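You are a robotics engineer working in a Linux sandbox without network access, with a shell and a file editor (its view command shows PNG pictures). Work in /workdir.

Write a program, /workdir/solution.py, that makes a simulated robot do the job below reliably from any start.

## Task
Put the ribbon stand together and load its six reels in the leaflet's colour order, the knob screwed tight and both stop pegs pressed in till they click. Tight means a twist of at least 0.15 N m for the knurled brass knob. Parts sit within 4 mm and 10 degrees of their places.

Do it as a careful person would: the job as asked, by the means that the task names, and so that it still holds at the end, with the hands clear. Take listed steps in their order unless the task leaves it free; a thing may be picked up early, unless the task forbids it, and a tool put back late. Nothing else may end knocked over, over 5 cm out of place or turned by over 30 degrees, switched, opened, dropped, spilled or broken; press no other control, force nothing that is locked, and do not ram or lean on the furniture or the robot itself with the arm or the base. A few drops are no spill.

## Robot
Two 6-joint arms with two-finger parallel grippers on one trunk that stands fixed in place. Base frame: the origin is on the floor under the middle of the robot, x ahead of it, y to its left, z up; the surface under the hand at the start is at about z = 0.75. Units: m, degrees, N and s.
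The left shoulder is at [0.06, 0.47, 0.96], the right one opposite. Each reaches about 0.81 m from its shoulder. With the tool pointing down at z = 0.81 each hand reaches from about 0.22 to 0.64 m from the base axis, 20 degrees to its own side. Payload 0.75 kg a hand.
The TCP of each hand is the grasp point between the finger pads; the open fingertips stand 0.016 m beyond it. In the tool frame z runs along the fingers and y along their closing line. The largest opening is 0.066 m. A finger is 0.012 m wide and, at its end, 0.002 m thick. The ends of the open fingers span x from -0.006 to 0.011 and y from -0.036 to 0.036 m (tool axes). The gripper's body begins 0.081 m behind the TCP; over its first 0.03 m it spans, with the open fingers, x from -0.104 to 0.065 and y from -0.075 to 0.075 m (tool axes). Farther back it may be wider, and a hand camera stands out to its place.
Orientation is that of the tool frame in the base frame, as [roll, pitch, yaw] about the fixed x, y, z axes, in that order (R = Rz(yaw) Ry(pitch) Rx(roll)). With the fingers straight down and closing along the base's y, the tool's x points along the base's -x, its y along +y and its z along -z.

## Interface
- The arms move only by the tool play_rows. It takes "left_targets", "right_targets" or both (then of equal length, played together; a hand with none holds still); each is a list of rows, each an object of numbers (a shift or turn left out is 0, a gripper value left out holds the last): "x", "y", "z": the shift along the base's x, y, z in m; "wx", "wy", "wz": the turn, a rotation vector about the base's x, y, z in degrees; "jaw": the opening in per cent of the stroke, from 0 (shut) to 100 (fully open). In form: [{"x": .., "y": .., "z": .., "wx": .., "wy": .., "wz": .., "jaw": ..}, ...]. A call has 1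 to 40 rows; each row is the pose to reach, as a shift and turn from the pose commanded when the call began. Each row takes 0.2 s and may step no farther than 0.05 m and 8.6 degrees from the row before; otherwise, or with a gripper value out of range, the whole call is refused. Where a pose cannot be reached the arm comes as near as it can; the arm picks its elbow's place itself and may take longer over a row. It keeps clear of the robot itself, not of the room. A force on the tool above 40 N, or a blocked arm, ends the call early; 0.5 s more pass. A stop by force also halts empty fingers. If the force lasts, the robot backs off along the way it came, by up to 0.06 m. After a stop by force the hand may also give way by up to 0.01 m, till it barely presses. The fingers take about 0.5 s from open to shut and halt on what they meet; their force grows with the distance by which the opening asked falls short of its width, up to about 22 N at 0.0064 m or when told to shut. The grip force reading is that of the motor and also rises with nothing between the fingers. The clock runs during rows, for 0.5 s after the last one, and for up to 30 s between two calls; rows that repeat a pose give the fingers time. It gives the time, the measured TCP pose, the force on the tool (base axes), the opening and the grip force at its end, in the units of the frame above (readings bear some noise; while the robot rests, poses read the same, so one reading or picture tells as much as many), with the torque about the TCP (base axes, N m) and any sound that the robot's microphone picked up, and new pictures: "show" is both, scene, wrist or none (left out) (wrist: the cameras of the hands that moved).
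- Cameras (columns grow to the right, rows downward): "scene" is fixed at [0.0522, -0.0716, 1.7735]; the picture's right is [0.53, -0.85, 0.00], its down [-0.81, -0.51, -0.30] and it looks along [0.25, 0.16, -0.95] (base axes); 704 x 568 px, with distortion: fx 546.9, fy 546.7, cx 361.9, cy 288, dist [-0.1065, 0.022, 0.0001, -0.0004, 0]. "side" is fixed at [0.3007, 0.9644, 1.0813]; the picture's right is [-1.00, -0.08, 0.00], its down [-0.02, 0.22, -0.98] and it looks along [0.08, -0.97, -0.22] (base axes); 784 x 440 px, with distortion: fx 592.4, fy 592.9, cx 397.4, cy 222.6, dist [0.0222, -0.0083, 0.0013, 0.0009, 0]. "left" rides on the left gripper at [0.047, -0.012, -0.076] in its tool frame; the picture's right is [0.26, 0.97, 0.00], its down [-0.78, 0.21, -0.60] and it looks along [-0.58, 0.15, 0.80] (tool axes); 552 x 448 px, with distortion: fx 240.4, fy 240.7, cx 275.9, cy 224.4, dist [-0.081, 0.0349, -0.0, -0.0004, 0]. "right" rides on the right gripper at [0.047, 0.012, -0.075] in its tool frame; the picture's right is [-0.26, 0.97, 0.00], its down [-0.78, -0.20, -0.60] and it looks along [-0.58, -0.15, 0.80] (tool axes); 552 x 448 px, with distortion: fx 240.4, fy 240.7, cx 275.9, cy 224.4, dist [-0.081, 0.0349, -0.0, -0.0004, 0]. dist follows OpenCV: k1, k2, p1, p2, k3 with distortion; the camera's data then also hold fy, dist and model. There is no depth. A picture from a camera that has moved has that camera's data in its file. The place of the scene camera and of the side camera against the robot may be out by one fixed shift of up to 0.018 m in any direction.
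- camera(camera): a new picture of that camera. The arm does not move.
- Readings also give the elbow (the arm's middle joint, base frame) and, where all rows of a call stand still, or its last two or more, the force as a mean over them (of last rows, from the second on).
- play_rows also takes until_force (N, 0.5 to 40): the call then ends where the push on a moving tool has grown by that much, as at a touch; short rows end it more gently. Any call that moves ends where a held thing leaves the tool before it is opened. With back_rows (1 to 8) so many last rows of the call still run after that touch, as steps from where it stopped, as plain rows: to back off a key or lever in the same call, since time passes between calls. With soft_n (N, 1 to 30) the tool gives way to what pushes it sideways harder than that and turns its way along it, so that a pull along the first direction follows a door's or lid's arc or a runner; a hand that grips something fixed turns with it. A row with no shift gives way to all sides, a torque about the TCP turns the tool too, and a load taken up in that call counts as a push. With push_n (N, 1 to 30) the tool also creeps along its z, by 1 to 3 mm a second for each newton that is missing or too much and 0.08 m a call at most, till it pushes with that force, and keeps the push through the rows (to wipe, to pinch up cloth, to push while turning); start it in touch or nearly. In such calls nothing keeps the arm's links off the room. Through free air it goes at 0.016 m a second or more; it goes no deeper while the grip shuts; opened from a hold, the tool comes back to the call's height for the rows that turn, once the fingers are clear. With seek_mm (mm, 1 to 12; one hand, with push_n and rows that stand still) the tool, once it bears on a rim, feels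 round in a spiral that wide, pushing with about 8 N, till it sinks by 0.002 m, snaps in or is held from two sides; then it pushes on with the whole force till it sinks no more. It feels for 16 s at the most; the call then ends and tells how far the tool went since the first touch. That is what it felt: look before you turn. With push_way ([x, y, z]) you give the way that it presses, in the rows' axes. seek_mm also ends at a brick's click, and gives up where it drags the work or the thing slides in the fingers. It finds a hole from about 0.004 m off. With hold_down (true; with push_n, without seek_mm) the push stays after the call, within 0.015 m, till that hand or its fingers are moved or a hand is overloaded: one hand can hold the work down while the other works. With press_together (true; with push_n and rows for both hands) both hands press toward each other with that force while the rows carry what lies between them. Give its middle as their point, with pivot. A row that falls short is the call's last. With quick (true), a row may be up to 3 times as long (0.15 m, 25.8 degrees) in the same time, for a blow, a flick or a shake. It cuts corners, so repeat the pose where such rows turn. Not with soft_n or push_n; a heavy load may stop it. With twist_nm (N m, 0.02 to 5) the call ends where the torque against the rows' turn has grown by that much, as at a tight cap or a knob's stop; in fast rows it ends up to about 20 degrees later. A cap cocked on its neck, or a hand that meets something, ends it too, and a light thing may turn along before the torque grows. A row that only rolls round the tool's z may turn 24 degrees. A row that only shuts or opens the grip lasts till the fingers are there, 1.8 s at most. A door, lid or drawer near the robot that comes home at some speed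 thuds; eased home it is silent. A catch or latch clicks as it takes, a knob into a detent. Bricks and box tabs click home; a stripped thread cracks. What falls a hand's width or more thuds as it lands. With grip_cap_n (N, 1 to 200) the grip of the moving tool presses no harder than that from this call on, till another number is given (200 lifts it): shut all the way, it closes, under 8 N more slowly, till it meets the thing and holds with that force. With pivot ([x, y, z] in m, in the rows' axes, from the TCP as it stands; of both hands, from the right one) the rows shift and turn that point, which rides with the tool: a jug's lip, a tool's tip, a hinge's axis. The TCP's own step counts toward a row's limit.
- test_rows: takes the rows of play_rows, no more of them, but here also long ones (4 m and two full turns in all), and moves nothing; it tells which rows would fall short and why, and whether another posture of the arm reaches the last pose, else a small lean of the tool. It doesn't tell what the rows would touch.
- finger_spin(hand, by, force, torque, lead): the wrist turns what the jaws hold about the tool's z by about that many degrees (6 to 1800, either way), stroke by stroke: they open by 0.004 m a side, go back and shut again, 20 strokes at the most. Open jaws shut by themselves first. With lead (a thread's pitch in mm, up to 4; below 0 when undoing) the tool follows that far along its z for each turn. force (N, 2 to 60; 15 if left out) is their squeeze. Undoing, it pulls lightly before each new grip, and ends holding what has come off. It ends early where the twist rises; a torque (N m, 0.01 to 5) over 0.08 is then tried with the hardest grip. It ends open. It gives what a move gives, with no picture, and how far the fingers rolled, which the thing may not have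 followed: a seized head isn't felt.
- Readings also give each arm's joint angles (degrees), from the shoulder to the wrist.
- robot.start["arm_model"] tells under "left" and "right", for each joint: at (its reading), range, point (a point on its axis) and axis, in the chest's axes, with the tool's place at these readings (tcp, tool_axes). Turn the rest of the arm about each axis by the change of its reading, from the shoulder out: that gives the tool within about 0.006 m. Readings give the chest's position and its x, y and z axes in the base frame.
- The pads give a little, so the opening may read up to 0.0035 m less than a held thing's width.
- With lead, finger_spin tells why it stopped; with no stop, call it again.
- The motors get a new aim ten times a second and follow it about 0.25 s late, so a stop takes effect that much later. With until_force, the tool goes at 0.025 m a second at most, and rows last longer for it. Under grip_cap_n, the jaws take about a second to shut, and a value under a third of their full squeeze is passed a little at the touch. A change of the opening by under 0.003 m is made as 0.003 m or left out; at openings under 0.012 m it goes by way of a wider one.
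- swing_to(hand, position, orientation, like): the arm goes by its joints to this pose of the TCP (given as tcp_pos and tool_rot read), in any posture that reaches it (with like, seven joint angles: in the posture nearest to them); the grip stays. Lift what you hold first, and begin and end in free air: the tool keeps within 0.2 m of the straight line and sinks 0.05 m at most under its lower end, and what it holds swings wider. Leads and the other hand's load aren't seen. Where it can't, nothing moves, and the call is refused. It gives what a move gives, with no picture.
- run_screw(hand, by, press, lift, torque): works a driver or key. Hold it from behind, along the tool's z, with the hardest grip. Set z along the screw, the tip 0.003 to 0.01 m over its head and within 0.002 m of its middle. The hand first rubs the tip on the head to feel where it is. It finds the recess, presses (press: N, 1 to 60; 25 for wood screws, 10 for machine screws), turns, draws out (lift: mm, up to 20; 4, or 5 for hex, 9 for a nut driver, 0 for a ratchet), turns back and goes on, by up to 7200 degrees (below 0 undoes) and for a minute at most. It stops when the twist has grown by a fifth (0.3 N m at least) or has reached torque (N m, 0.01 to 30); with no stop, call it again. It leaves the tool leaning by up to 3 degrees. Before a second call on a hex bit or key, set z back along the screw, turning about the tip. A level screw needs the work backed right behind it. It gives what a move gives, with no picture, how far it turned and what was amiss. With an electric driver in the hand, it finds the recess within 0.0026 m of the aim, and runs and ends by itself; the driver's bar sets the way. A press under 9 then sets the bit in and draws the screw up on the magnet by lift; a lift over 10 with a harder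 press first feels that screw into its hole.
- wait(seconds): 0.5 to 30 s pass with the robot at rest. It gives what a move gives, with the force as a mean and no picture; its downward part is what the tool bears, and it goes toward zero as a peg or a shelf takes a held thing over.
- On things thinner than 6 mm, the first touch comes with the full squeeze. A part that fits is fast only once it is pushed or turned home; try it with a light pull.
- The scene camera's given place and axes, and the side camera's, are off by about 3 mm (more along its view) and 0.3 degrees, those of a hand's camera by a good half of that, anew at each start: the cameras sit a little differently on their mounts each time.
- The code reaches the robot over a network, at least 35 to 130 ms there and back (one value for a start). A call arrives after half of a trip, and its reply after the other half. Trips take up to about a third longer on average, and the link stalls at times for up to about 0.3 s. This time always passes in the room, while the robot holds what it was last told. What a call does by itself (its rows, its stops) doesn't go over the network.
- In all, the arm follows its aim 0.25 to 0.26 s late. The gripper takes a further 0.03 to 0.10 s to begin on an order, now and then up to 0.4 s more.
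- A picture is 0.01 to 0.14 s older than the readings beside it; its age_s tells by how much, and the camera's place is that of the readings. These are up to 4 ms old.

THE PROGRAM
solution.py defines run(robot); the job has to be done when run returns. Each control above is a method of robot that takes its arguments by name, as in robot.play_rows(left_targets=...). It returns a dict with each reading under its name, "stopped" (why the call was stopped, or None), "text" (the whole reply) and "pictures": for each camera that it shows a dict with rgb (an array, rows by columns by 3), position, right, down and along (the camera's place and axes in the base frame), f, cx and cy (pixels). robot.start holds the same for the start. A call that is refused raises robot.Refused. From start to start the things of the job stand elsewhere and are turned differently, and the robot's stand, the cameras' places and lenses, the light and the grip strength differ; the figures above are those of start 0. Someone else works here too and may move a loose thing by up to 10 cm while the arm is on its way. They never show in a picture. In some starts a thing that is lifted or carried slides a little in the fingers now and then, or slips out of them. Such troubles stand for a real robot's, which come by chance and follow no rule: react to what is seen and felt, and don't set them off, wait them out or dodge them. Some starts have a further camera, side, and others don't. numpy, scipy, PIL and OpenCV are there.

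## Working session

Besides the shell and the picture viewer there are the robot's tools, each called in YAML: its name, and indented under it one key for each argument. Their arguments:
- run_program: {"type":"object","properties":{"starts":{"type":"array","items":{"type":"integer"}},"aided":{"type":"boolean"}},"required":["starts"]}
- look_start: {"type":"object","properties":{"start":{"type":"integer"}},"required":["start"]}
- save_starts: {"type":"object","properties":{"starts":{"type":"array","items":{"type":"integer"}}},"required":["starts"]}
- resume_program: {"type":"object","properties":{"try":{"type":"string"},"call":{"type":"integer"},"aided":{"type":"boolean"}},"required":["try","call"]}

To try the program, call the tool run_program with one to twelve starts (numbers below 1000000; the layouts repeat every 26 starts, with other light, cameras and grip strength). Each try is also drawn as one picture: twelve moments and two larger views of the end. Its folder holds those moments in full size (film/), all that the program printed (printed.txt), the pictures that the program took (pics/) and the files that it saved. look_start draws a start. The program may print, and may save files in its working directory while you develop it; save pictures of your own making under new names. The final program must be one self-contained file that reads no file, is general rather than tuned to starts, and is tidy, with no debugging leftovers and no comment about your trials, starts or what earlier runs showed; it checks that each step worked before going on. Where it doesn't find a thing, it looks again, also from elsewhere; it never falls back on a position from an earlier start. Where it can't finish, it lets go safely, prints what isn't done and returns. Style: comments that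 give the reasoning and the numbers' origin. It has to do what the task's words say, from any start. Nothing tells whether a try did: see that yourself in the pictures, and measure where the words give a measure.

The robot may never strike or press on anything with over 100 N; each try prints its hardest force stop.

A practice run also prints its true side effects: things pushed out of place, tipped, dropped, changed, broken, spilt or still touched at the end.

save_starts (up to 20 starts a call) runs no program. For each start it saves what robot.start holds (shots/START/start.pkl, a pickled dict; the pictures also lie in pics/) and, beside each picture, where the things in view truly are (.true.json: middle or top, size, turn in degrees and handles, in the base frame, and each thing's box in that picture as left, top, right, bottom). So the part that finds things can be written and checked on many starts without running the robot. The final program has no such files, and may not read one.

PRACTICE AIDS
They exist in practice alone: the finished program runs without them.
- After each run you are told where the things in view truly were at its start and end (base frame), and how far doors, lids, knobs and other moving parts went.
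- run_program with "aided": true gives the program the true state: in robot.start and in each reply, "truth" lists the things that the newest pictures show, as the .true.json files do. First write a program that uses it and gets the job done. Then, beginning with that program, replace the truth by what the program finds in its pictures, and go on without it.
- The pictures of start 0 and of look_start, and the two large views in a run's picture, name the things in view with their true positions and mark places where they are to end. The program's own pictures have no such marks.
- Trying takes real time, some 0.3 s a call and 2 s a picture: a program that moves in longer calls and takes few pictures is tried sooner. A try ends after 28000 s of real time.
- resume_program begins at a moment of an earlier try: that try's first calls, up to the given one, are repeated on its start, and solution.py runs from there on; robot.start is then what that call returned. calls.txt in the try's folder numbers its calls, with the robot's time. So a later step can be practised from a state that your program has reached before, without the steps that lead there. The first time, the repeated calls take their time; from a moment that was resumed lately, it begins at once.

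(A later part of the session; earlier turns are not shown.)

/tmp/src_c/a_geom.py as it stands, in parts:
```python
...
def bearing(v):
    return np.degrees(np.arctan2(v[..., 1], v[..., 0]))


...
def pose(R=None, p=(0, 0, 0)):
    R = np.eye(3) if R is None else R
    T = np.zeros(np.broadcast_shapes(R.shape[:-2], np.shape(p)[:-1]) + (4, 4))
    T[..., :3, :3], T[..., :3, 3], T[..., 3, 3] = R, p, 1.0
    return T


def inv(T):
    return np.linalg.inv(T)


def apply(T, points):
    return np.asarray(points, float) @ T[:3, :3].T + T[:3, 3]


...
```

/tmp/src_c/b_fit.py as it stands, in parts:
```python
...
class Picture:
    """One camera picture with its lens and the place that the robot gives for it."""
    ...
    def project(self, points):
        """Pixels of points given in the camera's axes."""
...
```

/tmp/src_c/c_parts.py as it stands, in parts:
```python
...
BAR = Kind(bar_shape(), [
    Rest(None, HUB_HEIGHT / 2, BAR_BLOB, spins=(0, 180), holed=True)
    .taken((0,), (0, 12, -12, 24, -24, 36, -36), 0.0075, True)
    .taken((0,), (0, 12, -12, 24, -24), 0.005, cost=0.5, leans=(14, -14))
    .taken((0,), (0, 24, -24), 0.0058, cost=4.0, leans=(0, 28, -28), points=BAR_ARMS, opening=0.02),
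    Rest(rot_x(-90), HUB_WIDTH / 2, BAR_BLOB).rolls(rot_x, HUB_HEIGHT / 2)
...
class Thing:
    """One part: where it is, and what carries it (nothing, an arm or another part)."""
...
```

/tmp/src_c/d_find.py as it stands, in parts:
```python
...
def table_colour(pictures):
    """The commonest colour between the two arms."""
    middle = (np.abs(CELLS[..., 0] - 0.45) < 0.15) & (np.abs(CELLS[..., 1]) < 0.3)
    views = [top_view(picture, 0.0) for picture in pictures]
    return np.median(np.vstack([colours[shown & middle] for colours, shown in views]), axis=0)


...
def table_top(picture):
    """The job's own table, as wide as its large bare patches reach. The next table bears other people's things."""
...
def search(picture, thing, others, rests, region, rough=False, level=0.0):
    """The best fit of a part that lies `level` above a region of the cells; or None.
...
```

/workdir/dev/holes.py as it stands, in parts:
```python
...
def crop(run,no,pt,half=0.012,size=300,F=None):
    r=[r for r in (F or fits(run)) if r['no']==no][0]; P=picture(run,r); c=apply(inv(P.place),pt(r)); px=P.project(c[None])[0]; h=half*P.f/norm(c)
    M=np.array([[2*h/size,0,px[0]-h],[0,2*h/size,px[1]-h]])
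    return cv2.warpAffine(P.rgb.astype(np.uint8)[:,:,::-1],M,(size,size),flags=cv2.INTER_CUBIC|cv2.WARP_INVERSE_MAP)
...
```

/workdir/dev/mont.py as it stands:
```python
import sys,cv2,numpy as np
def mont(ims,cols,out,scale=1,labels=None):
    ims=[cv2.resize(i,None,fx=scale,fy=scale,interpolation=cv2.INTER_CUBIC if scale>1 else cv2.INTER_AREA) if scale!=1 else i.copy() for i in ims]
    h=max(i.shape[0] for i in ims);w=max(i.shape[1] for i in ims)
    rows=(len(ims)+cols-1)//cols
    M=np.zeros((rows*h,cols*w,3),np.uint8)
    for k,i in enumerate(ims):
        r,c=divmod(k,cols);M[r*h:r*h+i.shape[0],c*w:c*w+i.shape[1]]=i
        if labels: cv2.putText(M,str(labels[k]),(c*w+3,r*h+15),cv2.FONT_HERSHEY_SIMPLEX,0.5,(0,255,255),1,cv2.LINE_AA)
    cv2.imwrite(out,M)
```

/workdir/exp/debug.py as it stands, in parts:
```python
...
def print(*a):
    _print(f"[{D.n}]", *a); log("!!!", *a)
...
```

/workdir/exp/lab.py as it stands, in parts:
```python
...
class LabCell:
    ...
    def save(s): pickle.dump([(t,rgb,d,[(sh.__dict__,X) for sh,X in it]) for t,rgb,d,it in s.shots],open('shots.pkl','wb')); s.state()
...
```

```bash
cd /workdir; cat src/h_hand.py; sed -n 118,181p src/c_parts.py; sed -n 205,276p src/c_parts.py
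```

```text
# ---------------------------------------------------------------------------
# Handling: taking parts up, laying them down, and moving the stand.
# ---------------------------------------------------------------------------
class Handler:
    def __init__(self, cell):
        self.cell, self.planner = cell, Planner(cell)

    def grip(self, part, grasp):
        """Come in along the fingers, looking twice on the way, and grip the part."""
        cell, arm, held = self.cell, grasp.arm, grasp.hold.part
        middle = apply(inv(held), GRIP) * (part.kind is BAR, 0, 1)      # the part's middle between the pads

        def tool(back):
            return part.pose @ inv(held) @ pose(None, (0, 0, -back))

        def cost(site):
            return self.planner.grasp_costs(arm, part, site[None], grasp.hold, cell.obstacles(part))[0]

        part.put(grasp.site)
        self.planner.failures[part, arm, id(grasp.hold)] += 1
        cell.move(arm, tool(STANDOFF), grasp.hold.opening or part.kind.opening)
        arm.way_out = arm.pose
        for back, reach in ((0.03, 0.02), (0.0, 0.004)):
            cell.watch(arm.look(), part, reach, middle)
            # Following a part that lies a few degrees otherwise swings the wide gripper by centimetres.
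            if np.greater(gap(part.pose, grasp.site), (0.004, 3.0)).any() and cost(part.pose) > cost(grasp.site) + 1.5:
                raise Moved(f"the {part.name} does not lie as planned")
            arm.settle(tool(back), way=arm.pose[:3, 2], within=0.001, tries=3)
            if gap(arm.pose, tool(back))[0] > 0.005:
                raise Trouble(f"the {arm.hand} hand does not get to the {part.name}")
        arm.set_jaw(0.0, 4)
        # The pads centre the part and square it; about their closing line it stays as it lay.
        lay = inv(arm.pose) @ part.pose
        shift = (apply(lay, middle) - apply(held, middle)) * (1, 0, 1)
        turn = rot_y(rotvec(lay[:3, :3] @ held[:3, :3].T)[1])
        part.put(arm.pose @ turned(shifted(held, shift), turn, middle), arm)
        part.askew = False
        cell.check_grip(arm)
        self.planner.failures[part, arm, id(grasp.hold)] -= 1

    def pick(self, part, grasp):
        arm = grasp.arm
        self.grip(part, grasp)
        # A part that has rolled under the platform is drawn out first.
        under = PLATFORM_EDGE + 0.003 - (moved_balls(part.pose, part.shape.balls)[:, 0] - part.shape.balls[:, 3]).min()
        if under > 0:
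            arm.glide(shifted(arm.pose, (under, 0, 0)), 0.004)
        arm.way_out = shifted(arm.pose, LIFT * UP)
        arm.withdraw()
        self.cell.measure_hold(arm, arm.look())

    def roll_over(self, part, grasp):
        """Turn a part that lies wrongly past its edge, and let it tip onto its next face."""
        arm, rests = grasp.arm, part.kind.rests
        self.grip(part, grasp)
        for T in part.pose @ np.array(part.rest.roll) @ inv(part.local):
            arm.glide(T, 0.004)
        arm.relax()
        level = grasp.site[2, 3] - part.rest.pose[2, 3]
        part.rest = rests[rests.index(part.rest) - 1]
        part.put(part.levelled(shifted(part.pose, (level + part.rest.pose[2, 3] - part.pose[2, 3]) * UP)))
        self.let_go(arm, arm.width + 0.011, arm.pose @ pose(None, (0, 0, -STANDOFF)))

    def slide_stand(self, grasp, run):
        """At long reach the arm can't lift the stand, so it slides."""
        arm, stand = grasp.arm, self.cell.stand
        self.grip(stand, grasp)
        tools = run @ inv(stand.rest.at(*stand.pose[:2, 3], stand.yaw())) @ arm.pose
        try:
            legs = [arm.line(shifted(A, EASE * UP), shifted(B, EASE * UP), 0.008) for A, B in zip(tools, tools[1:])]
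            if not all(legs):
                self.planner.failures[stand, arm, id(grasp.hold)] += 5
                raise Trouble(f"the {arm.hand} arm can't slide the stand that way")
            arm.follow(sum(legs, []))
            arm.glide(tools[-1])
        finally:
            arm.relax()
            stand.put(stand.rest.at(*stand.pose[:2, 3], stand.yaw()))
            self.let_go(arm, STAND.opening, arm.pose @ pose(None, (0, 0, -STANDOFF)))

    def put_down(self, arm, site):
        """Lower the held part at a site till the table bears it, and let go."""
        cell, part = self.cell, self.cell.held(arm)

        def tool(up):
            T = site @ inv(part.local)
            tips = np.vstack([apply(T, on_finger(FINGER_BLADE, sign, arm.width)) for sign in (-1, 1)])
            return shifted(T, (up + max(0.0, TABLE + 0.002 - tips[:, 2].min())) * UP)

        cell.move(arm, tool(LIFT))
        cell.measure_hold(arm, arm.look())
        arm.way_out = arm.pose
        arm.glide(tool(0.01), rest=0)
        # The table's height is known to some 1.5 mm, and the soft arm takes up that much.
        arm.glide(tool(-0.0015), 0.003)
        arm.relax()
        part.put(part.levelled(shifted(part.pose, (site[2, 3] - part.pose[2, 3]) * UP)))
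        self.let_go(arm, arm.width + 0.014, arm.pose @ pose(None, (0, 0, -STANDOFF)))

    def let_go(self, arm, opening, way_out):
        arm.way_out = way_out
        arm.set_jaw(opening)
        arm.withdraw()

    def set_down(self, arm, onward=None):
        """Find a site for the held part, as it lies in the fingers now, and put it there."""
        part = self.cell.held(arm)
        for held, next_ in product((part.local, part.rest.holds[0].part), (onward, None)):
            _, _, site = self.planner.lay_down(part, [Grasp(0.0, arm, None, Hold(held))], next_)
            if site is not None:
                part.put(arm.pose @ held, arm)
                return self.put_down(arm, site)
        raise Trouble(f"there is no room for the {part.name}")

    def lay_aside(self, part, avoid, run=()):
        """Move a part off the stand's run, to where it can still be taken when something stands as `avoid` says."""
        _, grasp, site = self.planner.lay_down(part, self.planner.grasps(part), None, avoid, run)
        if grasp is None:
            self.planner.failures[part] += 1
            raise Trouble(f"the {part.name} can't be moved out of the way")
        self.pick(part, grasp)
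        self.put_down(grasp.arm, site)
        self.cell.survey()

    def fetch(self, part, way):
        """Get the part into a hand so that it can go its way; gives the arm and the turn that suits the way best.

        No hand reaches all of the table and both ends of the bar, so the part may be handed over by way of the table.
        """
        cell, planner = self.cell, self.planner
        for _ in range(9):
            if part.carrier is None:
                cell.require(part)
                _, grasp, site = planner.fetch(part, way)
                if grasp is None:
                    self.free(part)
                    continue
                try:
                    (self.roll_over if part.rest.roll and site is None else self.pick)(part, grasp)
                except Moved:
                    if part.missing:
                        raise
                    # The hand has seen how it lies now.
                    grasp.arm.withdraw()
                    continue
                if site is not None:
                    self.put_down(grasp.arm, site)
                if part.carrier is None:
                    cell.survey()
                    continue
            arm = part.carrier
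            cost, end = planner.best_turn(arm, way, part.local)
            suits = any(hold.final and hold.near(part.local) for hold in part.rest.holds)
            if np.isfinite(cost) and suits and not part.askew and not part.rest.roll:
                return arm, end[:3, :3]
            self.set_down(arm, planner.onward(part.rest, way))
            cell.survey()
        raise Trouble(f"no hand gets a good hold of the {part.name}")

    def free(self, part):
        """Clear away the nearest neighbour of a part that no hand can get at, or have the stand make room."""
        planner = self.planner
        room = Thing("room", Kind(Shape().rod(2, (0, 0, 0), 0.02, 0.07, "card")), place=pose(None, part.pose[:3, 3]))
        near = [(other.shape.distance(apply(inv(other.pose), part.pose[:3, 3])), other)
                for other in self.cell.loose() if other is not part and planner.grasps(other)]
        distance, other = min(near, key=lambda entry: entry[0], default=(np.inf, None))
        # A part that has fallen on the stand's plate would only ride along.
        if part not in planner.hemmed_in and part.pose[2, 3] < TABLE + PLATE_TOP:
            if planner.grasps(part, without=planner.assembly()) and not planner.grasps(part, without=[other]):
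                planner.hemmed_in.append(part)
                raise Trouble(f"the stand hems in the {part.name}")
        if distance > 0.1:
            raise Trouble(f"no hand can get at the {part.name}")
        self.lay_aside(other, [room])

    def place_stand(self, ways, bearable):
        """Slide the stand to where the ways are easy, if they cost more than `bearable` where it is."""
        cell, planner, stand = self.cell, self.planner, self.cell.stand
        for _ in range(12):
            cell.require(stand)
            cost = planner.work_costs(stand.pose[None], ways)[0]
            if cost <= bearable:
                return
            grasp, run, in_way = planner.stand_run(ways)
            if grasp is None:
                break
            if in_way:
                self.lay_aside(in_way[0], [Thing("room", LOADED, place=run[-1])], run[1:])
            else:
                self.slide_stand(grasp, run)
                cell.survey()
        if not np.isfinite(cost):
            raise Trouble("the stand can't be brought within reach of both hands")

    def clear_round_stand(self, next_name):
        """Move the parts that would be hard to get at once the stand is loaded, but for the one that is next."""
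        room = [Thing("room", LOADED, place=self.cell.stand.pose)]
        for part in self.cell.loose():
            if part.known and part.name != next_name and not self.planner.failures[part]:
                now, later = (min([grasp.cost for grasp in self.planner.grasps(part, avoid)], default=np.inf)
                              for avoid in ((), room))
                if later > now + RELAY_COST:
                    self.lay_aside(part, room)


RIBBONS = ("purple", "blue", "green", "yellow", "pink", "red")
ALL_ROUND = tuple(range(0, 360, 15))
LYING = frame((-1, 0, 0), UP)       # a round part on its side, its -z end toward +x


class Hold(namedtuple("Hold", "part cost final opening", defaults=(0.0, False, None))):
    """`part` is the part's pose in tool axes. Only a `final` hold suits the way onto the stand, or the roll."""

    def near(self, part):
        distance, angle = gap(self.part, part)
        return distance < 0.005 and angle < 8.0


def tool_turn(direction, tilt=0.0, lean=0.0):
    """The fingers down, then tilted toward `direction` (camera low) and leant across it."""
    return rot_z(direction) @ rot_x(lean) @ rot_y(-tilt) @ np.diag([-1.0, 1.0, -1.0])


class Rest:
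    """One way to lie on the table, at yaw 0.

    From above it shows as a `blob` (length, width, height), `holed` in the middle or not. A search
    tries `turns` of the blob's yaw; `spins` are the yaws at which the part is the same as before.
    """

    def __init__(self, turn, height, blob, turns=(0,), spins=(0,), holed=False):
        self.pose, self.blob, self.turns, self.spins, self.holed = pose(turn, (0, 0, height)), blob, turns, spins, holed
        self.holds, self.roll = [], []

    def at(self, x, y, yaw):
        return pose(rot_z(yaw), np.stack(np.broadcast_arrays(x, y, TABLE), -1)) @ self.pose

    def taken(self, directions, tilts, lowest, final=False, cost=0.0, leans=(0,), across=0.004, points=((0, 0, 0),),
              opening=None):
        """Add holds, the earlier tilts preferred, whose fingertips stay `lowest` above the table.

        One of the part's `points` lies at tool x = `across`, at most 8 mm into the fingers.
        """
        points = apply(self.pose, points)
        for direction, (rank, tilt), lean, point in product(directions, enumerate(tilts), leans, points):
            R = tool_turn(direction, tilt, lean)
            dip = min((FINGER_BLADE[:2, 0] - across) * R[2, 0])
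            depth = max(0.008, FINGER_BLADE[0, 2] + (point[2] + dip - lowest) / R[2, 2])
            tool = pose(R, point - R @ (across, 0, depth))
            self.holds.append(Hold(inv(tool) @ self.pose, cost + 0.15 * rank, final, opening))
        return self

    def rolls(self, rot_about, next_height):
        """Set the poses (own axes) through which a part that lies wrongly is turned about a level axis.

        It goes 5 mm clear of the table, and is set down 17 degrees past the point where it tips onto its next face.
        """
        height = self.pose[2, 3]
        stroke = math.degrees(math.atan2(next_height, height)) + 17
        for angle, up in ((0, 0.005), (stroke / 2, 0.005), (stroke, 0.005), (stroke, -0.001)):
            level = heading(angle) @ (height, next_height, 0)
            self.roll.append(inv(self.pose) @ pose(rot_about(angle) @ self.pose[:3, :3], (level + up) * UP))
        return self


# `widths` are the openings that a good grip reads, `opening` is the one to approach with,
# and `share` is the least share of its edges that a picture must show to count.
Kind = namedtuple("Kind", "shape rests widths opening share", defaults=([None], None, None, 0.4))

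# The knob is screwed by rolling the wrist, so it is taken upright, the fingertips well above the hub.
# If it has fallen on its head, two quarter turns about the closing line set it right.
KNOB_BLOB = (0.02, 0.02, 0.014)
KNOB = Kind(knob_shape(), [
    Rest(None, KNOB_HEIGHT / 2, KNOB_BLOB, spins=ALL_ROUND)
    .taken((0,), (0,), 0.006, True)
    .taken((0,), (0, 15, 30, -15, 42, -30), 0.003),
    Rest(rot_y(-90), KNOB_RADIUS, KNOB_BLOB, turns=tuple(range(0, 180, 30))).rolls(rot_y, KNOB_HEIGHT / 2)
    .taken((0,), (32, 42, 22), 0.005, True).taken((180,), (-22, -12, -32), 0.005, True)
    .taken((0, 180), (0, 20, -20, 40), 0.005).taken((90, -90), (0, -20, 20), 0.005, cost=1.0),
    Rest(rot_y(180), KNOB_HEIGHT / 2, KNOB_BLOB, spins=ALL_ROUND, holed=True).rolls(rot_y, KNOB_RADIUS)
    .taken((0,), (38, 44), 0.0025, True).taken((180,), (-30, -24), 0.0025, True)
    .taken((0,), (0, 15, 30, -15, 42, -30), 0.003)], (0.0145, 0.024), 0.042, 0.45)

# Reels and pegs go on with the tool turned by a right angle and the camera on top. The more
# they were tilted when taken, the higher the arm then stays above the table.
REEL = Kind(reel_shape(), [
    Rest(None, REEL_WIDTH / 2, (0.042, 0.042, REEL_WIDTH), spins=ALL_ROUND)
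    .taken((0,), (28, 20, 36), 0.0028, True)
    .taken((0,), (0, -20, 43, -34), 0.0028, cost=0.2)], (0.049, 0.056), 0.066, 0.5)

# A peg that lies along something is taken end to end, or a little askew, and laid elsewhere.
PEG = Kind(peg_shape(), [
    Rest(LYING, PEG_RADIUS, (0.014, 0.014, 0.008), turns=tuple(range(0, 360, 30)))
    .taken((0,), (20, 28, 12, 36), 0.0024, True, across=0.0045)
    .taken((0, 180), (20, 0, 32, -20, 43, -34), 0.0024, cost=0.2, across=0.0045)
    .taken((25, -25, 155, -155), (20, 32, 43), 0.0024, cost=3.0, across=0.0045)
    .taken((90, -90), (0, -20, 20, -34, 34), 0.0024, cost=2.5, across=0.0045, points=[-PEG_PIN / 2 * UP],
           opening=0.038)], (0.009, 0.027), 0.028, 0.4)

# The room that the stand takes once it is loaded, and 6 mm more, since the work on it shifts it that much.
LOADED = Kind(stand_shape().rod(0, (-BAR_END - 0.006, 0, BAR_AXIS), 2 * BAR_END + 0.012, REEL_RADIUS + 0.006, "card"))

BLOCK = Kind(block_shape(), [Rest(None, 0.008, (0.08, 0.03, 0.016), spins=(0, 180))])


class Thing:
    """One part: where it is, and what carries it (nothing, an arm or another part)."""

    def __init__(self, name, kind, colour=None, place=None):
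        self.name, self.kind, self.shape, self.colour = name, kind, kind.shape, colour
        self.rest, self.carrier, self.local = kind.rests[0], None, place
        self.missing = False
        self.fallen = False     # it has slipped out of the fingers, so it may lie on the stand's plate
        self.askew = False      # it may have turned in the fingers, and has to be taken anew
        self.firm = False       # it has its final place on the stand, and that has been measured

    @property
    def known(self):
        return self.local is not None and not self.missing

    @property
    def pose(self):
        return self.local if self.carrier is None else self.carrier.pose @ self.local

    def put(self, T, carrier=None):
        self.carrier, self.local = carrier, T if carrier is None else inv(carrier.pose) @ T

    def lose(self):
        self.carrier, self.local, self.missing, self.fallen, self.firm = None, self.pose, True, True, False

    def rides(self, carrier):
        return self.carrier is carrier or (isinstance(self.carrier, Thing) and self.carrier.rides(carrier))

    def levelled(self, T, pivot=(0, 0, 0)):
        """T turned about its own point `pivot` till it lies as the part rests."""
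        return turned(T, turn_onto(T[:3, :3] @ self.rest.pose[2, :3], UP), pivot)

    def yaw(self):
        return float(bearing(self.pose[:3, :3] @ self.rest.pose[0, :3]))
```

```bash
cd /workdir; ls dev exp; ls runs/073_start346/ov | head -30 | tr '\n' ' '; python3 - <<'E'
from PIL import Image, ImageDraw, ImageOps
import numpy as np
L=[('runs/073_start346/ov/0066.png'),('runs/073_start346/ov/0072.png'),('runs/073_start346/ov/0047.png'),('runs/072_start346/pics/110_left.png'),('runs/072_start346/pics/118_left.png'),('runs/072_start346/pics/124_left.png')]
out=Image.new('RGB',(6*320,1000))
for i,n in enumerate(L):
    im=Image.open(n).convert('RGB').crop((220,20,348,420)).resize((320,1000),Image.LANCZOS)
    out.paste(im,(i*320,0))
out.save('/workdir/v/a.png')
E
```

```text
dev:
a_e3.py
a_e3b.py
a_e4.py
a_tmp.py
an_grp.py
an_k.py
an_knob.py
an_lift.py
an_lift2.py
an_lift3.py
an_pegraw.py
an_reel.py
an_stand.py
an_stiff.py
an_z.py
build.sh
c_fing.py
c_parts.py
c_stand.py
crops.py
data.py
dbg1.py
dbg2.py
dry.py
dry_slide.py
dry_state.py
ed.py
ends.sh
holes.py
knoblog.py
layouts.py
lg.sh
lib.py
lq.sh
mont.py
peglog.sh
pegsight.py
pics.py
prep.py
shots.py
show.py
slips.py
st.sh
sub.py
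t_c.py
t_cal.py
t_end.py
t_f.py
t_f2.py
t_hem.py
t_hem2.py
t_hem3.py
t_hold.py
t_hole.py
t_insp.py
t_insp2.py
t_insp3.py
t_kin.py
t_leaf.py
t_leaf2.py
t_m.py
t_m2.py
t_p.py
t_plat.py
t_scene.py
t_stand.py
t_tilt.py
t_tilt2.py
t_tone.py
t_top.py
thr_an.py
thread.py

exp:
common.py
debug.py
e1.py
e10.py
e11.py
e12.py
e13.py
e14.py
e15.py
e16.py
e17.py
e18.py
e19.py
e2.py
e20.py
e3.py
e4.py
e5.py
e6.py
e7.py
e8.py
e9.py
hem.py
k1.py
k2.py
k3.py
k4.py
k5.py
k6.py
k7.py
k8.py
lab.py
p1.py
p2.py
p3.py
p4.py
p5.py
proud.py
s1.py
slip.py
thr.py
0033.png 0039.png 0047.png 0049.png 0060.png 0066.png 0072.png 0074.png 0076.png 0078.png 0119.png 0126.png 0132.png 0138.png 0140.png 0142.png 0144.png 0176.png 0188.png 0199.png 0210.png 0221.png 0232.png 0243.png 0252.png 0255.png 0264.png 0273.png 0278.png 0284.png 
```

View /workdir/v/a.png

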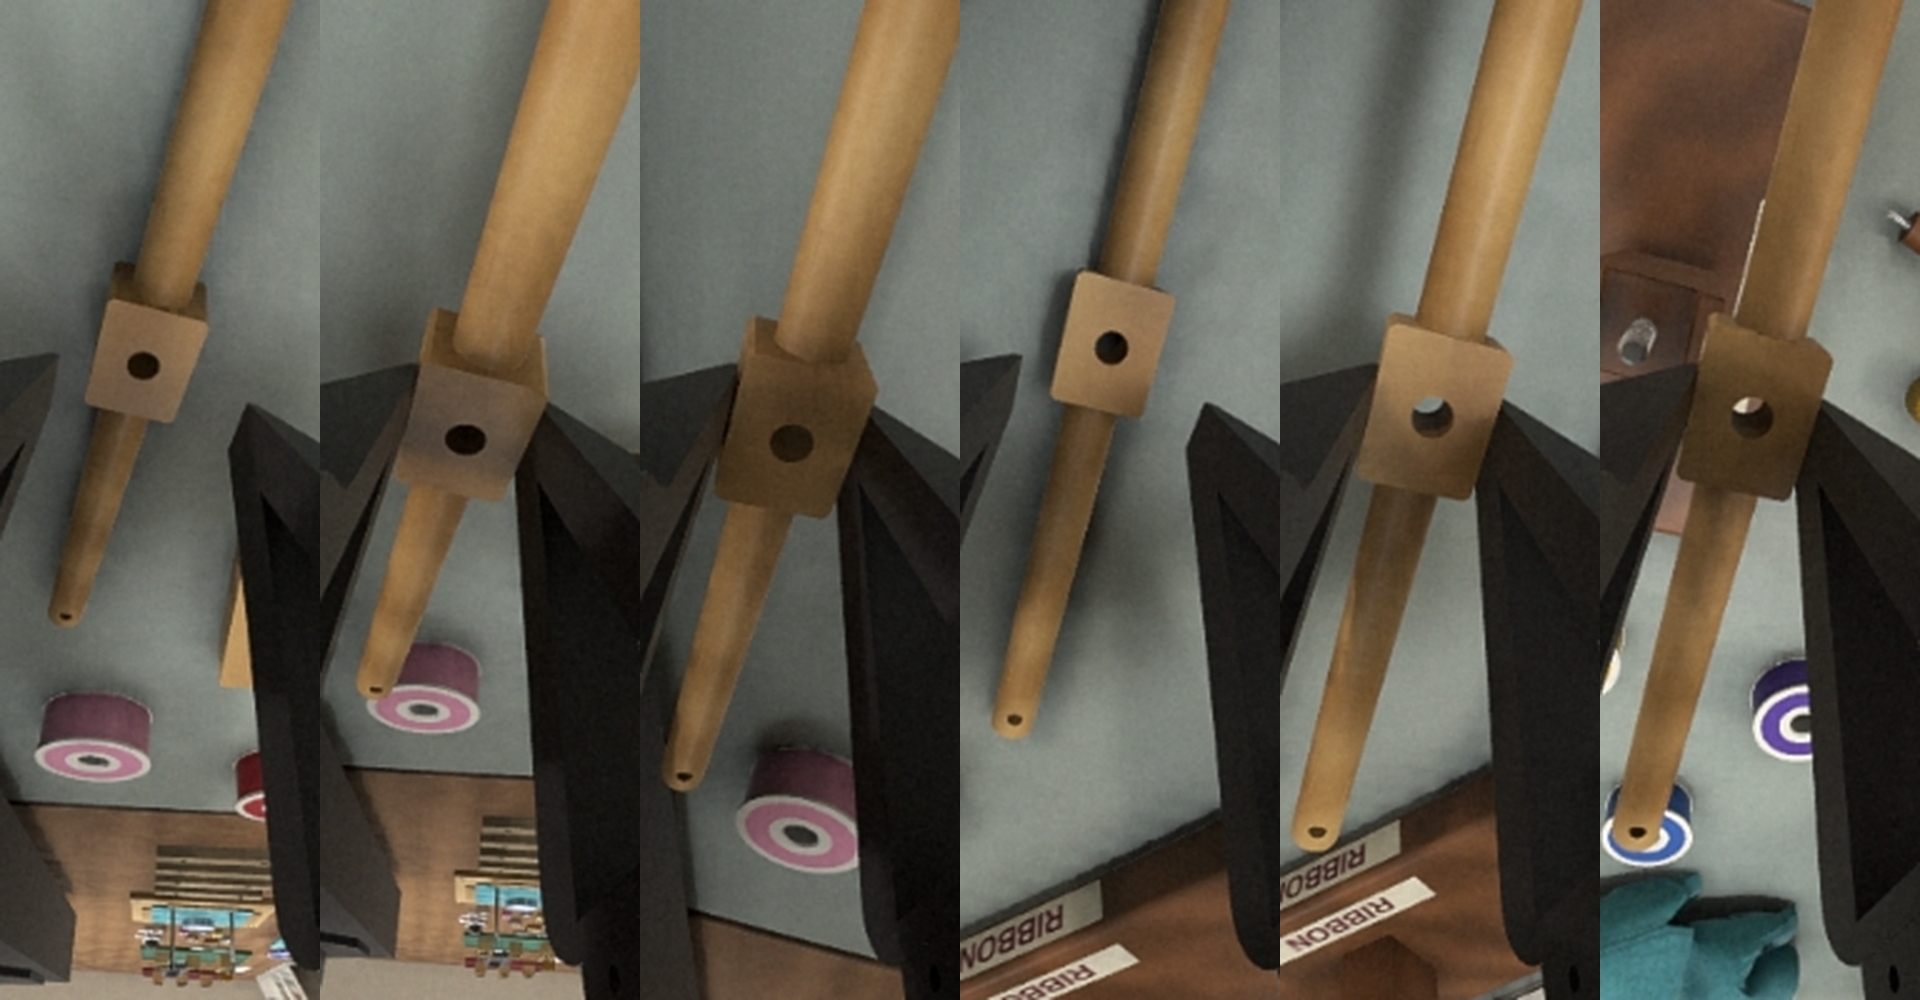

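```bash
cd /workdir; cat dev/lib.py; cat dev/dry_state.py | head -50; ls runs/073_start346/pics | head -30 | tr '\n' ' '; for r in 048_start83 055_start238 055_start253 072_start336; do echo; echo $r; ls runs/$r; ls runs/$r/pics | grep scene.png | head -8 | tr '\n' ' '; done; ls -d runs/*/pics | wc -l; ls shots | tr '\n' ' '; sed -n 1,110p src/b_fit.py
```

```text
import sys,pickle,glob,json,time
sys.path.insert(0,'/workdir/dev')
from mont import mont
for f in sorted(glob.glob('/workdir/src/[a-y]_*.py')): exec(compile(open(f).read(),f,'exec'))
np.set_printoptions(precision=4,suppress=True,linewidth=200)
def overlay(pic,items,zoom=2,box=None):
    im=cv2.resize(pic.rgb.astype(np.uint8)[:,:,::-1],None,fx=zoom,fy=zoom,interpolation=cv2.INTER_CUBIC)
    allp=[]
    for k,(sh,X) in enumerate(items):
        _,px,n,st,w=visible_edges(pic,sh,X,[i for j,i in enumerate(items) if j!=k])
        allp.append(px)
        for p,s in zip(px,st):
            q=np.rint((p+0.5)*zoom-0.5).astype(int)
            cv2.circle(im,tuple(map(int,q)),1 if zoom>2.5 else 0,(0,255,0) if s.any() else (255,255,0),-1)
    if box=='auto':
        p=np.vstack(allp); 
        if len(p)==0: return im
        lo=np.maximum(p.min(0)-10,0);hi=p.max(0)+10; box=[*lo,*hi]
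    if box is not None:
        b=(np.array(box)*zoom).astype(int); im=im[b[1]:b[3],b[0]:b[2]]
    return im
def handlog(run):
    out=[];last=None
    for tag,r in pickle.load(open(f'/workdir/runs/{run}/log.pkl','rb')):
        if 'left_tcp_pos' in r: last=r
        for c,p in (r.get('pictures') or {}).items():
            out.append((tag,c,p,last,r.get('truth')))
    return out
def readT(r,h): return pose(Rotation.from_euler('xyz',r[h+'_tool_rot'],degrees=True).as_matrix(),r[h+'_tcp_pos'])
def darkmask(P):
    m=(P.soft.max(2)<55)&(P.soft.max(2)-P.soft.min(2)<9)
    m=cv2.morphologyEx(m.astype(np.uint8),cv2.MORPH_OPEN,np.ones((7,7)))
    n,lab=cv2.connectedComponents(m); keep=np.unique(lab[-60:]); m=np.isin(lab,keep[keep>0]).astype(np.uint8)
    P.hidden=cv2.dilate(m,np.ones((9,9)))>0
def score(P,S,X,screens=()):
    pts,px,n,st,w=visible_edges(P,S,X,screens)
    if len(pts)<3: return 0,1e-9
    r,l=edge_profiles(P,px,n,st,np.array([-.5,0,.5])); c=np.maximum(r[:,1],0)/(l[:,1]+20)
    return (w*c/(c+0.1)).sum(),w.sum()
def calib(make,D,views,names,spread,rounds=2,stepmm=0.25,span=6):
    for it in range(rounds):
        for k in names:
            vals=D[k]+np.arange(-span,span+1)*stepmm*1e-3/(it+1); sc=[]
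            for v in vals:
                S=make({**D,k:v}); a=np.array([score(P,S,fit_shape(P,S,X,spread,(2,)).X) for P,X in views]); sc.append(a[:,0].sum()/a[:,1].sum())
            D[k]=float(vals[np.argmax(ndimage.gaussian_filter1d(np.array(sc),0.8,mode='nearest'))])
            S=make(D); views[:]=[(P,fit_shape(P,S,X,spread,(3,2)).X) for P,X in views]
        print({k:round(v*1000,2) for k,v in D.items()})
    return D
src = open("dry.py").read(); exec(src[:src.index("def dry(")])
def load(path, k=0):
    c = setup(k); st = pickle.load(open(path, "rb"))
    for a, d in zip(c.arms, st["arms"]): a.__dict__.update(d)
    for t, (local, who, rest, missing, *firm) in zip(c.parts, st["parts"]):
        t.local, t.rest, t.missing, t.firm = local, t.kind.rests[rest], missing, any(firm)
        t.carrier = None if who is None else c.arms[list(SIDE).index(who)] if isinstance(who, str) else c.parts[who]
    c.leaflet.local = st["leaflet"]; c.__dict__.update(st["cell"]); c.bare, c.clutter = (m.astype(float) for m in st["maps"])
    return c
def dry_place(c, tag=""):
    p = Planner(c); ways = [BAR_WAY, KNOB_WAY] + END_WAYS; out = [tag]; t0 = time.time()
    for it in range(16):
        S0 = c.stand.pose
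        now = p.work_costs(S0[None], ways)[0]
        if now <= 4: break
        g, run, inw = p.stand_run(ways)
        if g is None: out.append(f"NONE {now:.1f}"); break
        if inw:
            t = inw[0]; cc, gg, s = p.lay_down(t, p.grasps(t), None, [Thing("room", LOADED, place=run[-1])], run[1:])
            if gg is None: out.append(f"CANT {t.name[:4]}"); p.failures[t] += 1; continue
            out.append(f"aside {t.name[:4]} {cc:.1f}"); t.put(s); continue
        f = lambda T: f"({T[0,3]*1000:.0f},{T[1,3]*1000:.0f},{bearing(T[:3,0]):.0f})"
        out.append(f"{f(S0)}-{len(run)}>{f(run[-1])} {desc(g)} w{p.work_costs(run[-1:], ways)[0]:.1f} blk{p.gaps(run, c.block).min()*1000:.0f} lf{p.gaps(run, c.leaflet).min()*1000:.0f}")
        c.stand.put(run[-1])
    print(*out, f"{time.time()-t0:.0f}s", sep=" | ", flush=True)
if __name__ == "__main__": dry_place(load(sys.argv[1]))
000_left.json 000_left.png 000_right.json 000_right.png 000_scene.json 000_scene.png 000_side.json 000_side.png 004_scene.json 004_scene.png 007_left.json 007_left.png 009_left.json 009_left.png 013_left.json 013_left.png 016_left.json 016_left.png 020_left.json 020_left.png 024_right.json 024_right.png 026_right.json 026_right.png 030_right.json 030_right.png 033_right.json 033_right.png 037_right.json 037_right.png 
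048_start83
calls.txt
film
film.png
log.txt
ov
pics
printed.txt
solution.py
066_scene.png 070_scene.png 097_scene.png 152_scene.png 346_scene.png 429_scene.png 453_scene.png 484_scene.png 
055_start238
calls.txt
film
film.png
log.txt
ov
pics
printed.txt
solution.py
000_scene.png 004_scene.png 040_scene.png 064_scene.png 088_scene.png 094_scene.png 1018_scene.png 146_scene.png 
055_start253
calls.txt
film
film.png
log.txt
ov
pics
printed.txt
solution.py
000_scene.png 004_scene.png 040_scene.png 062_scene.png 084_scene.png 087_scene.png 121_scene.png 144_scene.png 
072_start336
calls.txt
film
film.png
pics
printed.txt
solution.py
000_scene.png 004_scene.png 040_scene.png 063_scene.png 091_scene.png 111_scene.png 129_scene.png 163_scene.png 220
0 1 10 11 12 13 14 15 16 17 18 19 2 20 21 22 23 24 25 3 4 5 6 7 8 9 # ---------------------------------------------------------------------------
# Pictures, and fitting the edges of a known shape to them.
# ---------------------------------------------------------------------------
class Picture:
    """One camera picture with its lens and the place that the robot gives for it."""

    def __init__(self, data):
        self.rgb = np.asarray(data["rgb"], np.float32)
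        self.soft = cv2.GaussianBlur(self.rgb, (0, 0), 0.7)
        self.height, self.width = self.rgb.shape[:2]
        self.f = float(data["f"])
        self.K = np.array([[self.f, 0, data["cx"]], [0, data.get("fy", self.f), data["cy"]], [0, 0, 1]])
        self.dist = np.array(data.get("dist", np.zeros(5)), float)
        self.place = pose(frame(data["along"], data["right"]), data["position"])
        self.hidden = np.zeros((self.height, self.width), bool)

    def showing(self, rgb):
        """The same view with other pixels, and nothing masked."""
        other = copy.copy(self)
        other.__dict__.pop("slopes", None)
        other.rgb, other.soft, other.hidden = rgb, cv2.GaussianBlur(rgb, (0, 0), 0.7), np.zeros_like(self.hidden)
        return other

    @cached_property
    def slopes(self):
        """The colours' slopes along columns and rows, as a share of the brightness."""
        image = cv2.GaussianBlur(self.rgb, (0, 0), 1.8)
        scale = ~self.hidden[..., None] / (image.mean(2, keepdims=True) + 20.0)
        return [(np.gradient(image, axis=k) * scale).astype(np.float32) for k in (1, 0)]

    def project(self, points):
        """Pixels of points given in the camera's axes."""
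        points = np.asarray(points, float)
        xy = np.clip(points[..., :2] / np.maximum(points[..., 2:], 1e-4), -2.5, 2.5)
        x, y = xy[..., 0], xy[..., 1]
        k1, k2, p1, p2, k3 = self.dist
        r2 = x * x + y * y
        gain = 1 + r2 * (k1 + r2 * (k2 + r2 * k3))
        u = x * gain + 2 * p1 * x * y + p2 * (r2 + 2 * x * x)
        v = y * gain + 2 * p2 * x * y + p1 * (r2 + 2 * y * y)
        return np.stack([self.K[0, 0] * u + self.K[0, 2], self.K[1, 1] * v + self.K[1, 2]], -1)

    def rays(self, pixels):
        """Directions (z = 1) in the camera's axes for pixels."""
        xy = cv2.undistortPoints(np.asarray(pixels, float).reshape(-1, 1, 2), self.K, self.dist)[:, 0]
        return np.column_stack([xy, np.ones(len(xy))])

    def sample(self, image, pixels):
        pixels = np.asarray(pixels, np.float32)
        return cv2.remap(image, pixels[..., 0], pixels[..., 1], cv2.INTER_LINEAR, borderMode=cv2.BORDER_REPLICATE)

    def shows(self, pixels):
        """Which pixels lie inside the picture and off the fingers."""
        u, v = np.rint(pixels[..., 0]).astype(int), np.rint(pixels[..., 1]).astype(int)
        inside = (u > 2) & (v > 2) & (u < self.width - 3) & (v < self.height - 3)
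        return inside & ~self.hidden[np.clip(v, 0, self.height - 1), np.clip(u, 0, self.width - 1)]


# Which way the colour (R, G, B) changes on leaving one stuff for another.
# Red against blue tells wood from the grey table without heeding shadows.
ANY_STEP = vec(0, 0, 0)
LIGHTER = vec(0.45, 0.45, 0.45)
COOLER = vec(-1.0, 0.2, 0.8)


def colour_step(inside, outside):
    if inside == outside:
        return ANY_STEP
    if (inside, outside) == ("beech", "walnut"):
        return -LIGHTER
    if inside == "steel":
        return -COOLER if outside in ("walnut", "beech") else ANY_STEP
    if inside == "brass":
        return vec(-0.3, -0.5, 1.0) if outside == "table" else ANY_STEP
    if inside in ("walnut", "beech") and outside in ("table", "steel"):
        return COOLER
    return ANY_STEP


# A box from `low` to `high`, or (with `axis`) a round rod between them.
Solid = namedtuple("Solid", "low high stuff axis radius sides rounded", defaults=(None, 0.0, False, 0.0))


class Shape:
    """A part as boxes and round rods along its own axes, with flat marks on their faces."""

    def __init__(self, spacing=0.002):
        self.spacing = spacing
        self.solids = []
        self.fixed = []

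    def _add(self, points, along, face_a, face_b, out, solid, step):
        columns = [np.broadcast_to(c, points.shape) for c in (points, along, face_a, face_b, out, step)]
        self.fixed.append(np.column_stack(columns + [np.full(len(points), solid)]))

    def _between(self, a, b):
        count = max(2, int(norm(b - a) / self.spacing))
        return a + np.outer((np.arange(count) + 0.5) / count, b - a)

    def _around(self, axis, radius):
        count = max(20, int(2 * math.pi * radius / self.spacing))
        turn = np.arange(count) * 2 * math.pi / count
        radial = np.zeros((count, 3))
        radial[:, (axis + 1) % 3], radial[:, (axis + 2) % 3] = np.cos(turn), np.sin(turn)
        return radial, np.cross(np.eye(3)[axis], radial)

    def box(self, low, high, stuff, edges=True):
        ends = np.array([low, high], float)
        self.solids.append(Solid(*ends, stuff))
        for i, j, k in ((0, 1, 2), (1, 2, 0), (2, 0, 1)) if edges else ():
```

```bash
cd /workdir; sed -n 1,40p dev/dry.py; grep -n "^def search" -A48 src/d_find.py; cat runs/072_start346/pics/040_scene.json; grep -n "FORCED\|lies" runs/055_start238/printed.txt runs/055_start253/printed.txt | head -20; cat runs/072_start336/printed.txt
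```

```text
from data import *
np.set_printoptions(precision=2)
class Fake:
    class Refused(Exception): pass
def setup(k,seed=0):
    d=pickle.load(open(f'/workdir/shots/{k}/start.pkl','rb')); r=Fake(); r.start=d; c=Cell(r); W=truth(k)
    S={kk%26:v for kk,v in SUR.items()}
    if k in S: W=S[k]['W']
    P=Picture((S[k]['scene'] if k in S else d)['pictures']['scene']); P.table=table_colour([P])
    for n,t in dict(stand=c.stand,bar=c.bar,knob=c.knob,block=c.block,peg1=c.pegs[0],peg2=c.pegs[1],**c.reels).items():
        if n in W: t.put(t.rest.at(*W[n][:2,3],bearing(W[n][:3,0])+(180 if 'peg' in n else 0)))
    if 'leaflet' in W: c.leaflet.local=W['leaflet']@pose(rot_x(59.5),(0,-.097,-.1267))
    else: c.leaflet.local=(read_leaflet(P) or (0,pose(rot_z(-90)@rot_x(59.5),(.72,.05,.756))))[1]
    if k in S: c.map_table(P)
    else:
        x,y=CELLS[...,0],CELLS[...,1]; front=min(t.pose[0,3] for t in c.parts if t.known)-.04; right=min(t.pose[1,3] for t in c.parts if t.known)-.04
        left=max(t.pose[1,3] for t in c.parts if t.known)+.08
        c.bare=GRID*ndimage.distance_transform_edt((x>front)&(y>right)&(y<left)); c.clutter=GRID*ndimage.distance_transform_edt((y>right)&(y<left))
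    g=np.random.default_rng(k+100*seed)
    for a in c.arms: a.offset=g.normal(0,1,6)*(1,.5,.6,2.5,1.6,2.5); a.q=PARKED.copy()
    return c
SUR=surveys()
def desc(g): 
    T=g.site@inv(g.hold.part); return f"{g.arm.hand[0]}t{angle_between(T[:3,2],-UP):.0f}"
def dry(k,seed=0):
    t0=time.time(); c=setup(k,seed); p=Planner(c); out=[]; ways=[BAR_WAY,KNOB_WAY]+END_WAYS; S0=c.stand.pose
    def view(): return draw({**{n:t.pose for n,t in c.reels.items() if t.known},**{n:t.pose for n,t in dict(stand=c.stand,bar=c.bar,knob=c.knob,block=c.block,peg1=c.pegs[0],peg2=c.pegs[1]).items() if t.known},'leaflet':pose(rot_z(bearing(c.leaflet.pose[:3,0])),apply(c.leaflet.pose,(0,.19,0)))},[S0])
    now=p.work_costs(c.stand.pose[None],ways)[0]; out.append(f'now {now:.1f}')
    if now>4:
        cost,g,site=p.stand_site(ways)
        if g is None: out.append('NO STAND SITE'); print(k,*out); return view()
        out.append(f'S {cost:.1f} {desc(g)}/{g.cost:.1f} w{p.work_costs(site[None],ways)[0]:.1f}')
        for t in c.parts:
            if t.known and t.kind.opening and t is not c.stand and p.gaps(site,t)<0.012:
                cc,g,s=p.lay_down(t,p.grasps(t),avoid=[Thing('x',STAND,place=site)]); out.append(f'aside {t.name[:4]} {cc:.1f}')
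                if g: t.put(s)
        c.stand.put(site)
    im=view()
    steps=[(c.bar,BAR_WAY),(c.knob,KNOB_WAY)]+[(c.reels[n],reel_way(e,x)) for x,pr in zip(REEL_PLACES,(('green','yellow'),('blue','pink'),('purple','red'))) for e,n in zip((-1,1),pr)]+[(c.pegs[0],peg_way(-1)),(c.pegs[1],peg_way(1))]
    for t,way in steps:
175:def search(picture, thing, others, rests, region, rough=False, level=0.0):
176-    """The best fit of a part that lies `level` above a region of the cells; or None.
177-
178-    It must be clear of the others, unless the camera's place is `rough`.
179-    """
180-    best, apart = None, [other for other in others if not (rough or other.rides(thing))]
181-    for rest in rests:
182-        length, width, height = rest.blob + level * UP
183-        colours, shown = top_view(picture, height)
184-        tone = tones(colours, picture.table)
185-        allowed = shown & region & ~covered(picture, apart, height)
186-        like = likeness(tone, thing.colour) * shown
187-        for x, y, yaw, score in blobs(like, greyness(tone), length, width, allowed, 3):
188-            guesses = shifted(rest.at(x, y, yaw + np.array(rest.turns)), level * UP)
189-            fit = fit_thing(picture, thing, guesses, ROUGH if rough else ON_TABLE, 0.012, others, tries=2)
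190-            fit.rest, fit.merit = rest, fit.share * math.sqrt(score)
191-            if fit.share > thing.kind.share and (best is None or fit.merit > best.merit):
192-                best = fit
193-    return best
194-
195-
196-# The leaflet is an A3 sheet on a desk that slopes at 60 degrees; its origin is the middle of its lower
197-# edge, 6 mm above the table. Its view from above is drawn to 0.635 of full size, the label toward the reader.
198-LEAFLET_SLOPE, PANEL, PANEL_SCALE = 59.5, vec(0.0998, 0.045, 0.0), 0.635
199-PANEL_HEIGHT = 0.006 + PANEL[1] * math.sin(math.radians(LEAFLET_SLOPE))
200-
201-
202-def leaflet_shape():
203-    shape = Shape(0.005).box((-0.212, -0.005, -0.2), (0.212, 0.3, 0.0), "card", edges=False)
204-    shape.patch((0, 0.1485, 0), (0.21, 0, 0), (0, 0.1485, 0), UP, -LIGHTER)
205-    shape.patch(PANEL, (0.069, 0, 0), (0, 0.033, 0), UP, LIGHTER)
206-    return shape
207-
208-
209-LEAFLET = Kind(leaflet_shape())
210-
211-
212-def read_leaflet(picture):
213-    """The six colours as drawn from the stand's -x end to its +x end, and the sheet's pose; or None."""
214-    colours, shown = top_view(picture, PANEL_HEIGHT)
215-    tone = tones(colours, picture.table)
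216-    maps = np.dstack([cv2.GaussianBlur(likeness(tone, colour) * shown, (0, 0), 1.5) for colour in RIBBONS])
217-    places = PANEL_SCALE * np.concatenate([-vec(*REEL_PLACES[::-1]), REEL_PLACES])
218-    best = (0.0,)
219-    for yaw in np.arange(-135.0, -44.0, 2.0):
220-        shifts = np.outer(places / GRID, heading(yaw))
221-        stack = np.array([np.roll(maps, (-round(dx), -round(dy)), (0, 1)) for dx, dy, _ in shifts])
222-        score = np.sqrt(stack.max(0)).sum(-1) + np.sqrt(stack.max(-1)).sum(0)
223-        i, j = np.unravel_index(score.argmax(), score.shape)
{"position": [-0.0701, -0.0731, 2.0436], "right": [0.4529, -0.8915, 0.0], "down": [-0.8501, -0.4319, -0.3012], "along": [0.2685, 0.1364, -0.9536], "f": 701.3, "cx": 361.9, "cy": 288.0, "fy": 701.0, "dist": [-0.1065, 0.022, 0.0001, -0.0004, 0], "model": "radial", "age_s": 0.097}runs/055_start238/printed.txt:1:[68] FORCED SLIP cross bar [365. 127. 921.] rel stand [ -0.  10. 172.]
runs/055_start238/printed.txt:2:[71]   lies [ 9.4 76.5  8. ] y-8 t180
runs/055_start238/printed.txt:4:[138] FORCED SLIP knob [534. 175. 912.] rel stand [-37. 181. 164.]
runs/055_start238/printed.txt:5:[141]   lies [-71.3 199.5  12. ] y-118 t90
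runs/055_start238/printed.txt:7:[402] FORCED SLIP green reel [ 501. -200.  786.] rel stand [332. 126.  36.]
runs/055_start238/printed.txt:8:[405]   lies [330.1 126.9  12. ] y-99 t0
runs/055_start238/printed.txt:10:[765] FORCED SLIP stop peg [514. 176. 806.] rel stand [-45. 160.  55.]
runs/055_start238/printed.txt:11:[768]   lies [-26.5 162.6   7. ] y-94 t90 [317.2 205.7   6. ] y-10 t90
runs/055_start253/printed.txt:1:[64] FORCED SLIP cross bar [483. 145. 929.] rel stand [-20.   6. 179.]
runs/055_start253/printed.txt:2:[67]   lies [-42.7 134.8  10. ] y-166 t90
runs/055_start253/printed.txt:4:[194] FORCED SLIP knob [283. 135. 813.] rel stand [ -12. -194.   61.]
runs/055_start253/printed.txt:5:[197]   lies [ -11.4 -192.8    8. ] y-128 t0
runs/055_start253/printed.txt:7:[366] FORCED SLIP green reel [ 307. -131.  794.] rel stand [ 256. -172.   41.]
runs/055_start253/printed.txt:8:[369]   lies [ 259.  -169.5   12. ] y-74 t0
cross bar: the left arm was stopped: stopped in row 5 (left hand): the held thing left the tool; the commanded pose is now the measured one
cross bar: the left arm was stopped: stopped in row 7 (left hand): the held thing left the tool; the commanded pose is now the measured one
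Done: the stand is together, loaded and pegged.
```

```bash
cd /workdir/dev; cat > t_grain.py <<'E'
from lib import *
from PIL import Image
def load(run,n):
    d=json.load(open(f'/workdir/runs/{run}/pics/{n:03d}_scene.json')); d['rgb']=np.array(Image.open(f'/workdir/runs/{run}/pics/{n:03d}_scene.png').convert('RGB'))
    P=Picture(d); P.table=table_colour([P]); return P
def findbar(P):
    t=Thing('bar',BAR,'beech'); top=table_top(P)
    return search(P,t,[],BAR.rests[:1],top,rough=True)
def strip(P,T):
    x,y=np.meshgrid(np.arange(-.118,.118,.0005),np.arange(-.012,.012,.0005))
    z=np.sqrt(np.maximum(.006**2-y**2,0)); z[np.abs(x)<.013]=.008
    pts=apply(inv(P.place)@T,np.stack([x,y,z],-1).reshape(-1,3))
    px=P.project(pts).reshape(*x.shape,2).astype(np.float32)
    return cv2.remap(P.rgb,px[...,0],px[...,1],cv2.INTER_CUBIC)
if __name__=='__main__':
    L=[('072_start346',40,'up'),('073_start346',None,'up'),('072_start346',79,'side'),('072_start346',103,'DOWN'),('055_start238',40,'up'),('055_start238',64,'up'),('055_start238',88,'DOWN'),('055_start238',94,'DOWN'),('055_start253',40,'up'),('055_start253',62,'up'),('055_start253',84,'side'),('055_start253',121,'DOWN'),('072_start336',40,'up'),('072_start336',63,'up'),('072_start336',91,'?'),('072_start336',111,'?'),('072_start336',129,'?')]
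    rows=[]
    for run,n,tag in L:
        if n is None: n=sorted(int(f.split('/')[-1][:-10]) for f in glob.glob(f'/workdir/runs/{run}/pics/*_scene.png'))[3]
        P=load(run,n); f=findbar(P)
        if not f: print(run,n,'none'); continue
        s=strip(P,f.pose); m=s[20:28,20:-20].mean(); s=np.clip((s/m-1)*300+150,0,255).astype(np.uint8)
        s=cv2.resize(s,None,fx=3,fy=1.5)[:,:,::-1].copy(); cv2.putText(s,f'{run} {n} {tag} {f.share:.2f} yaw {bearing(f.pose[:3,0]):.0f}',(5,12),0,.45,(0,0,255)); rows.append(s)
    cv2.imwrite('/workdir/v/a.png',np.vstack(rows))
E
python3 t_grain.py
```

```text
055_start238 88 none
055_start253 84 none
```

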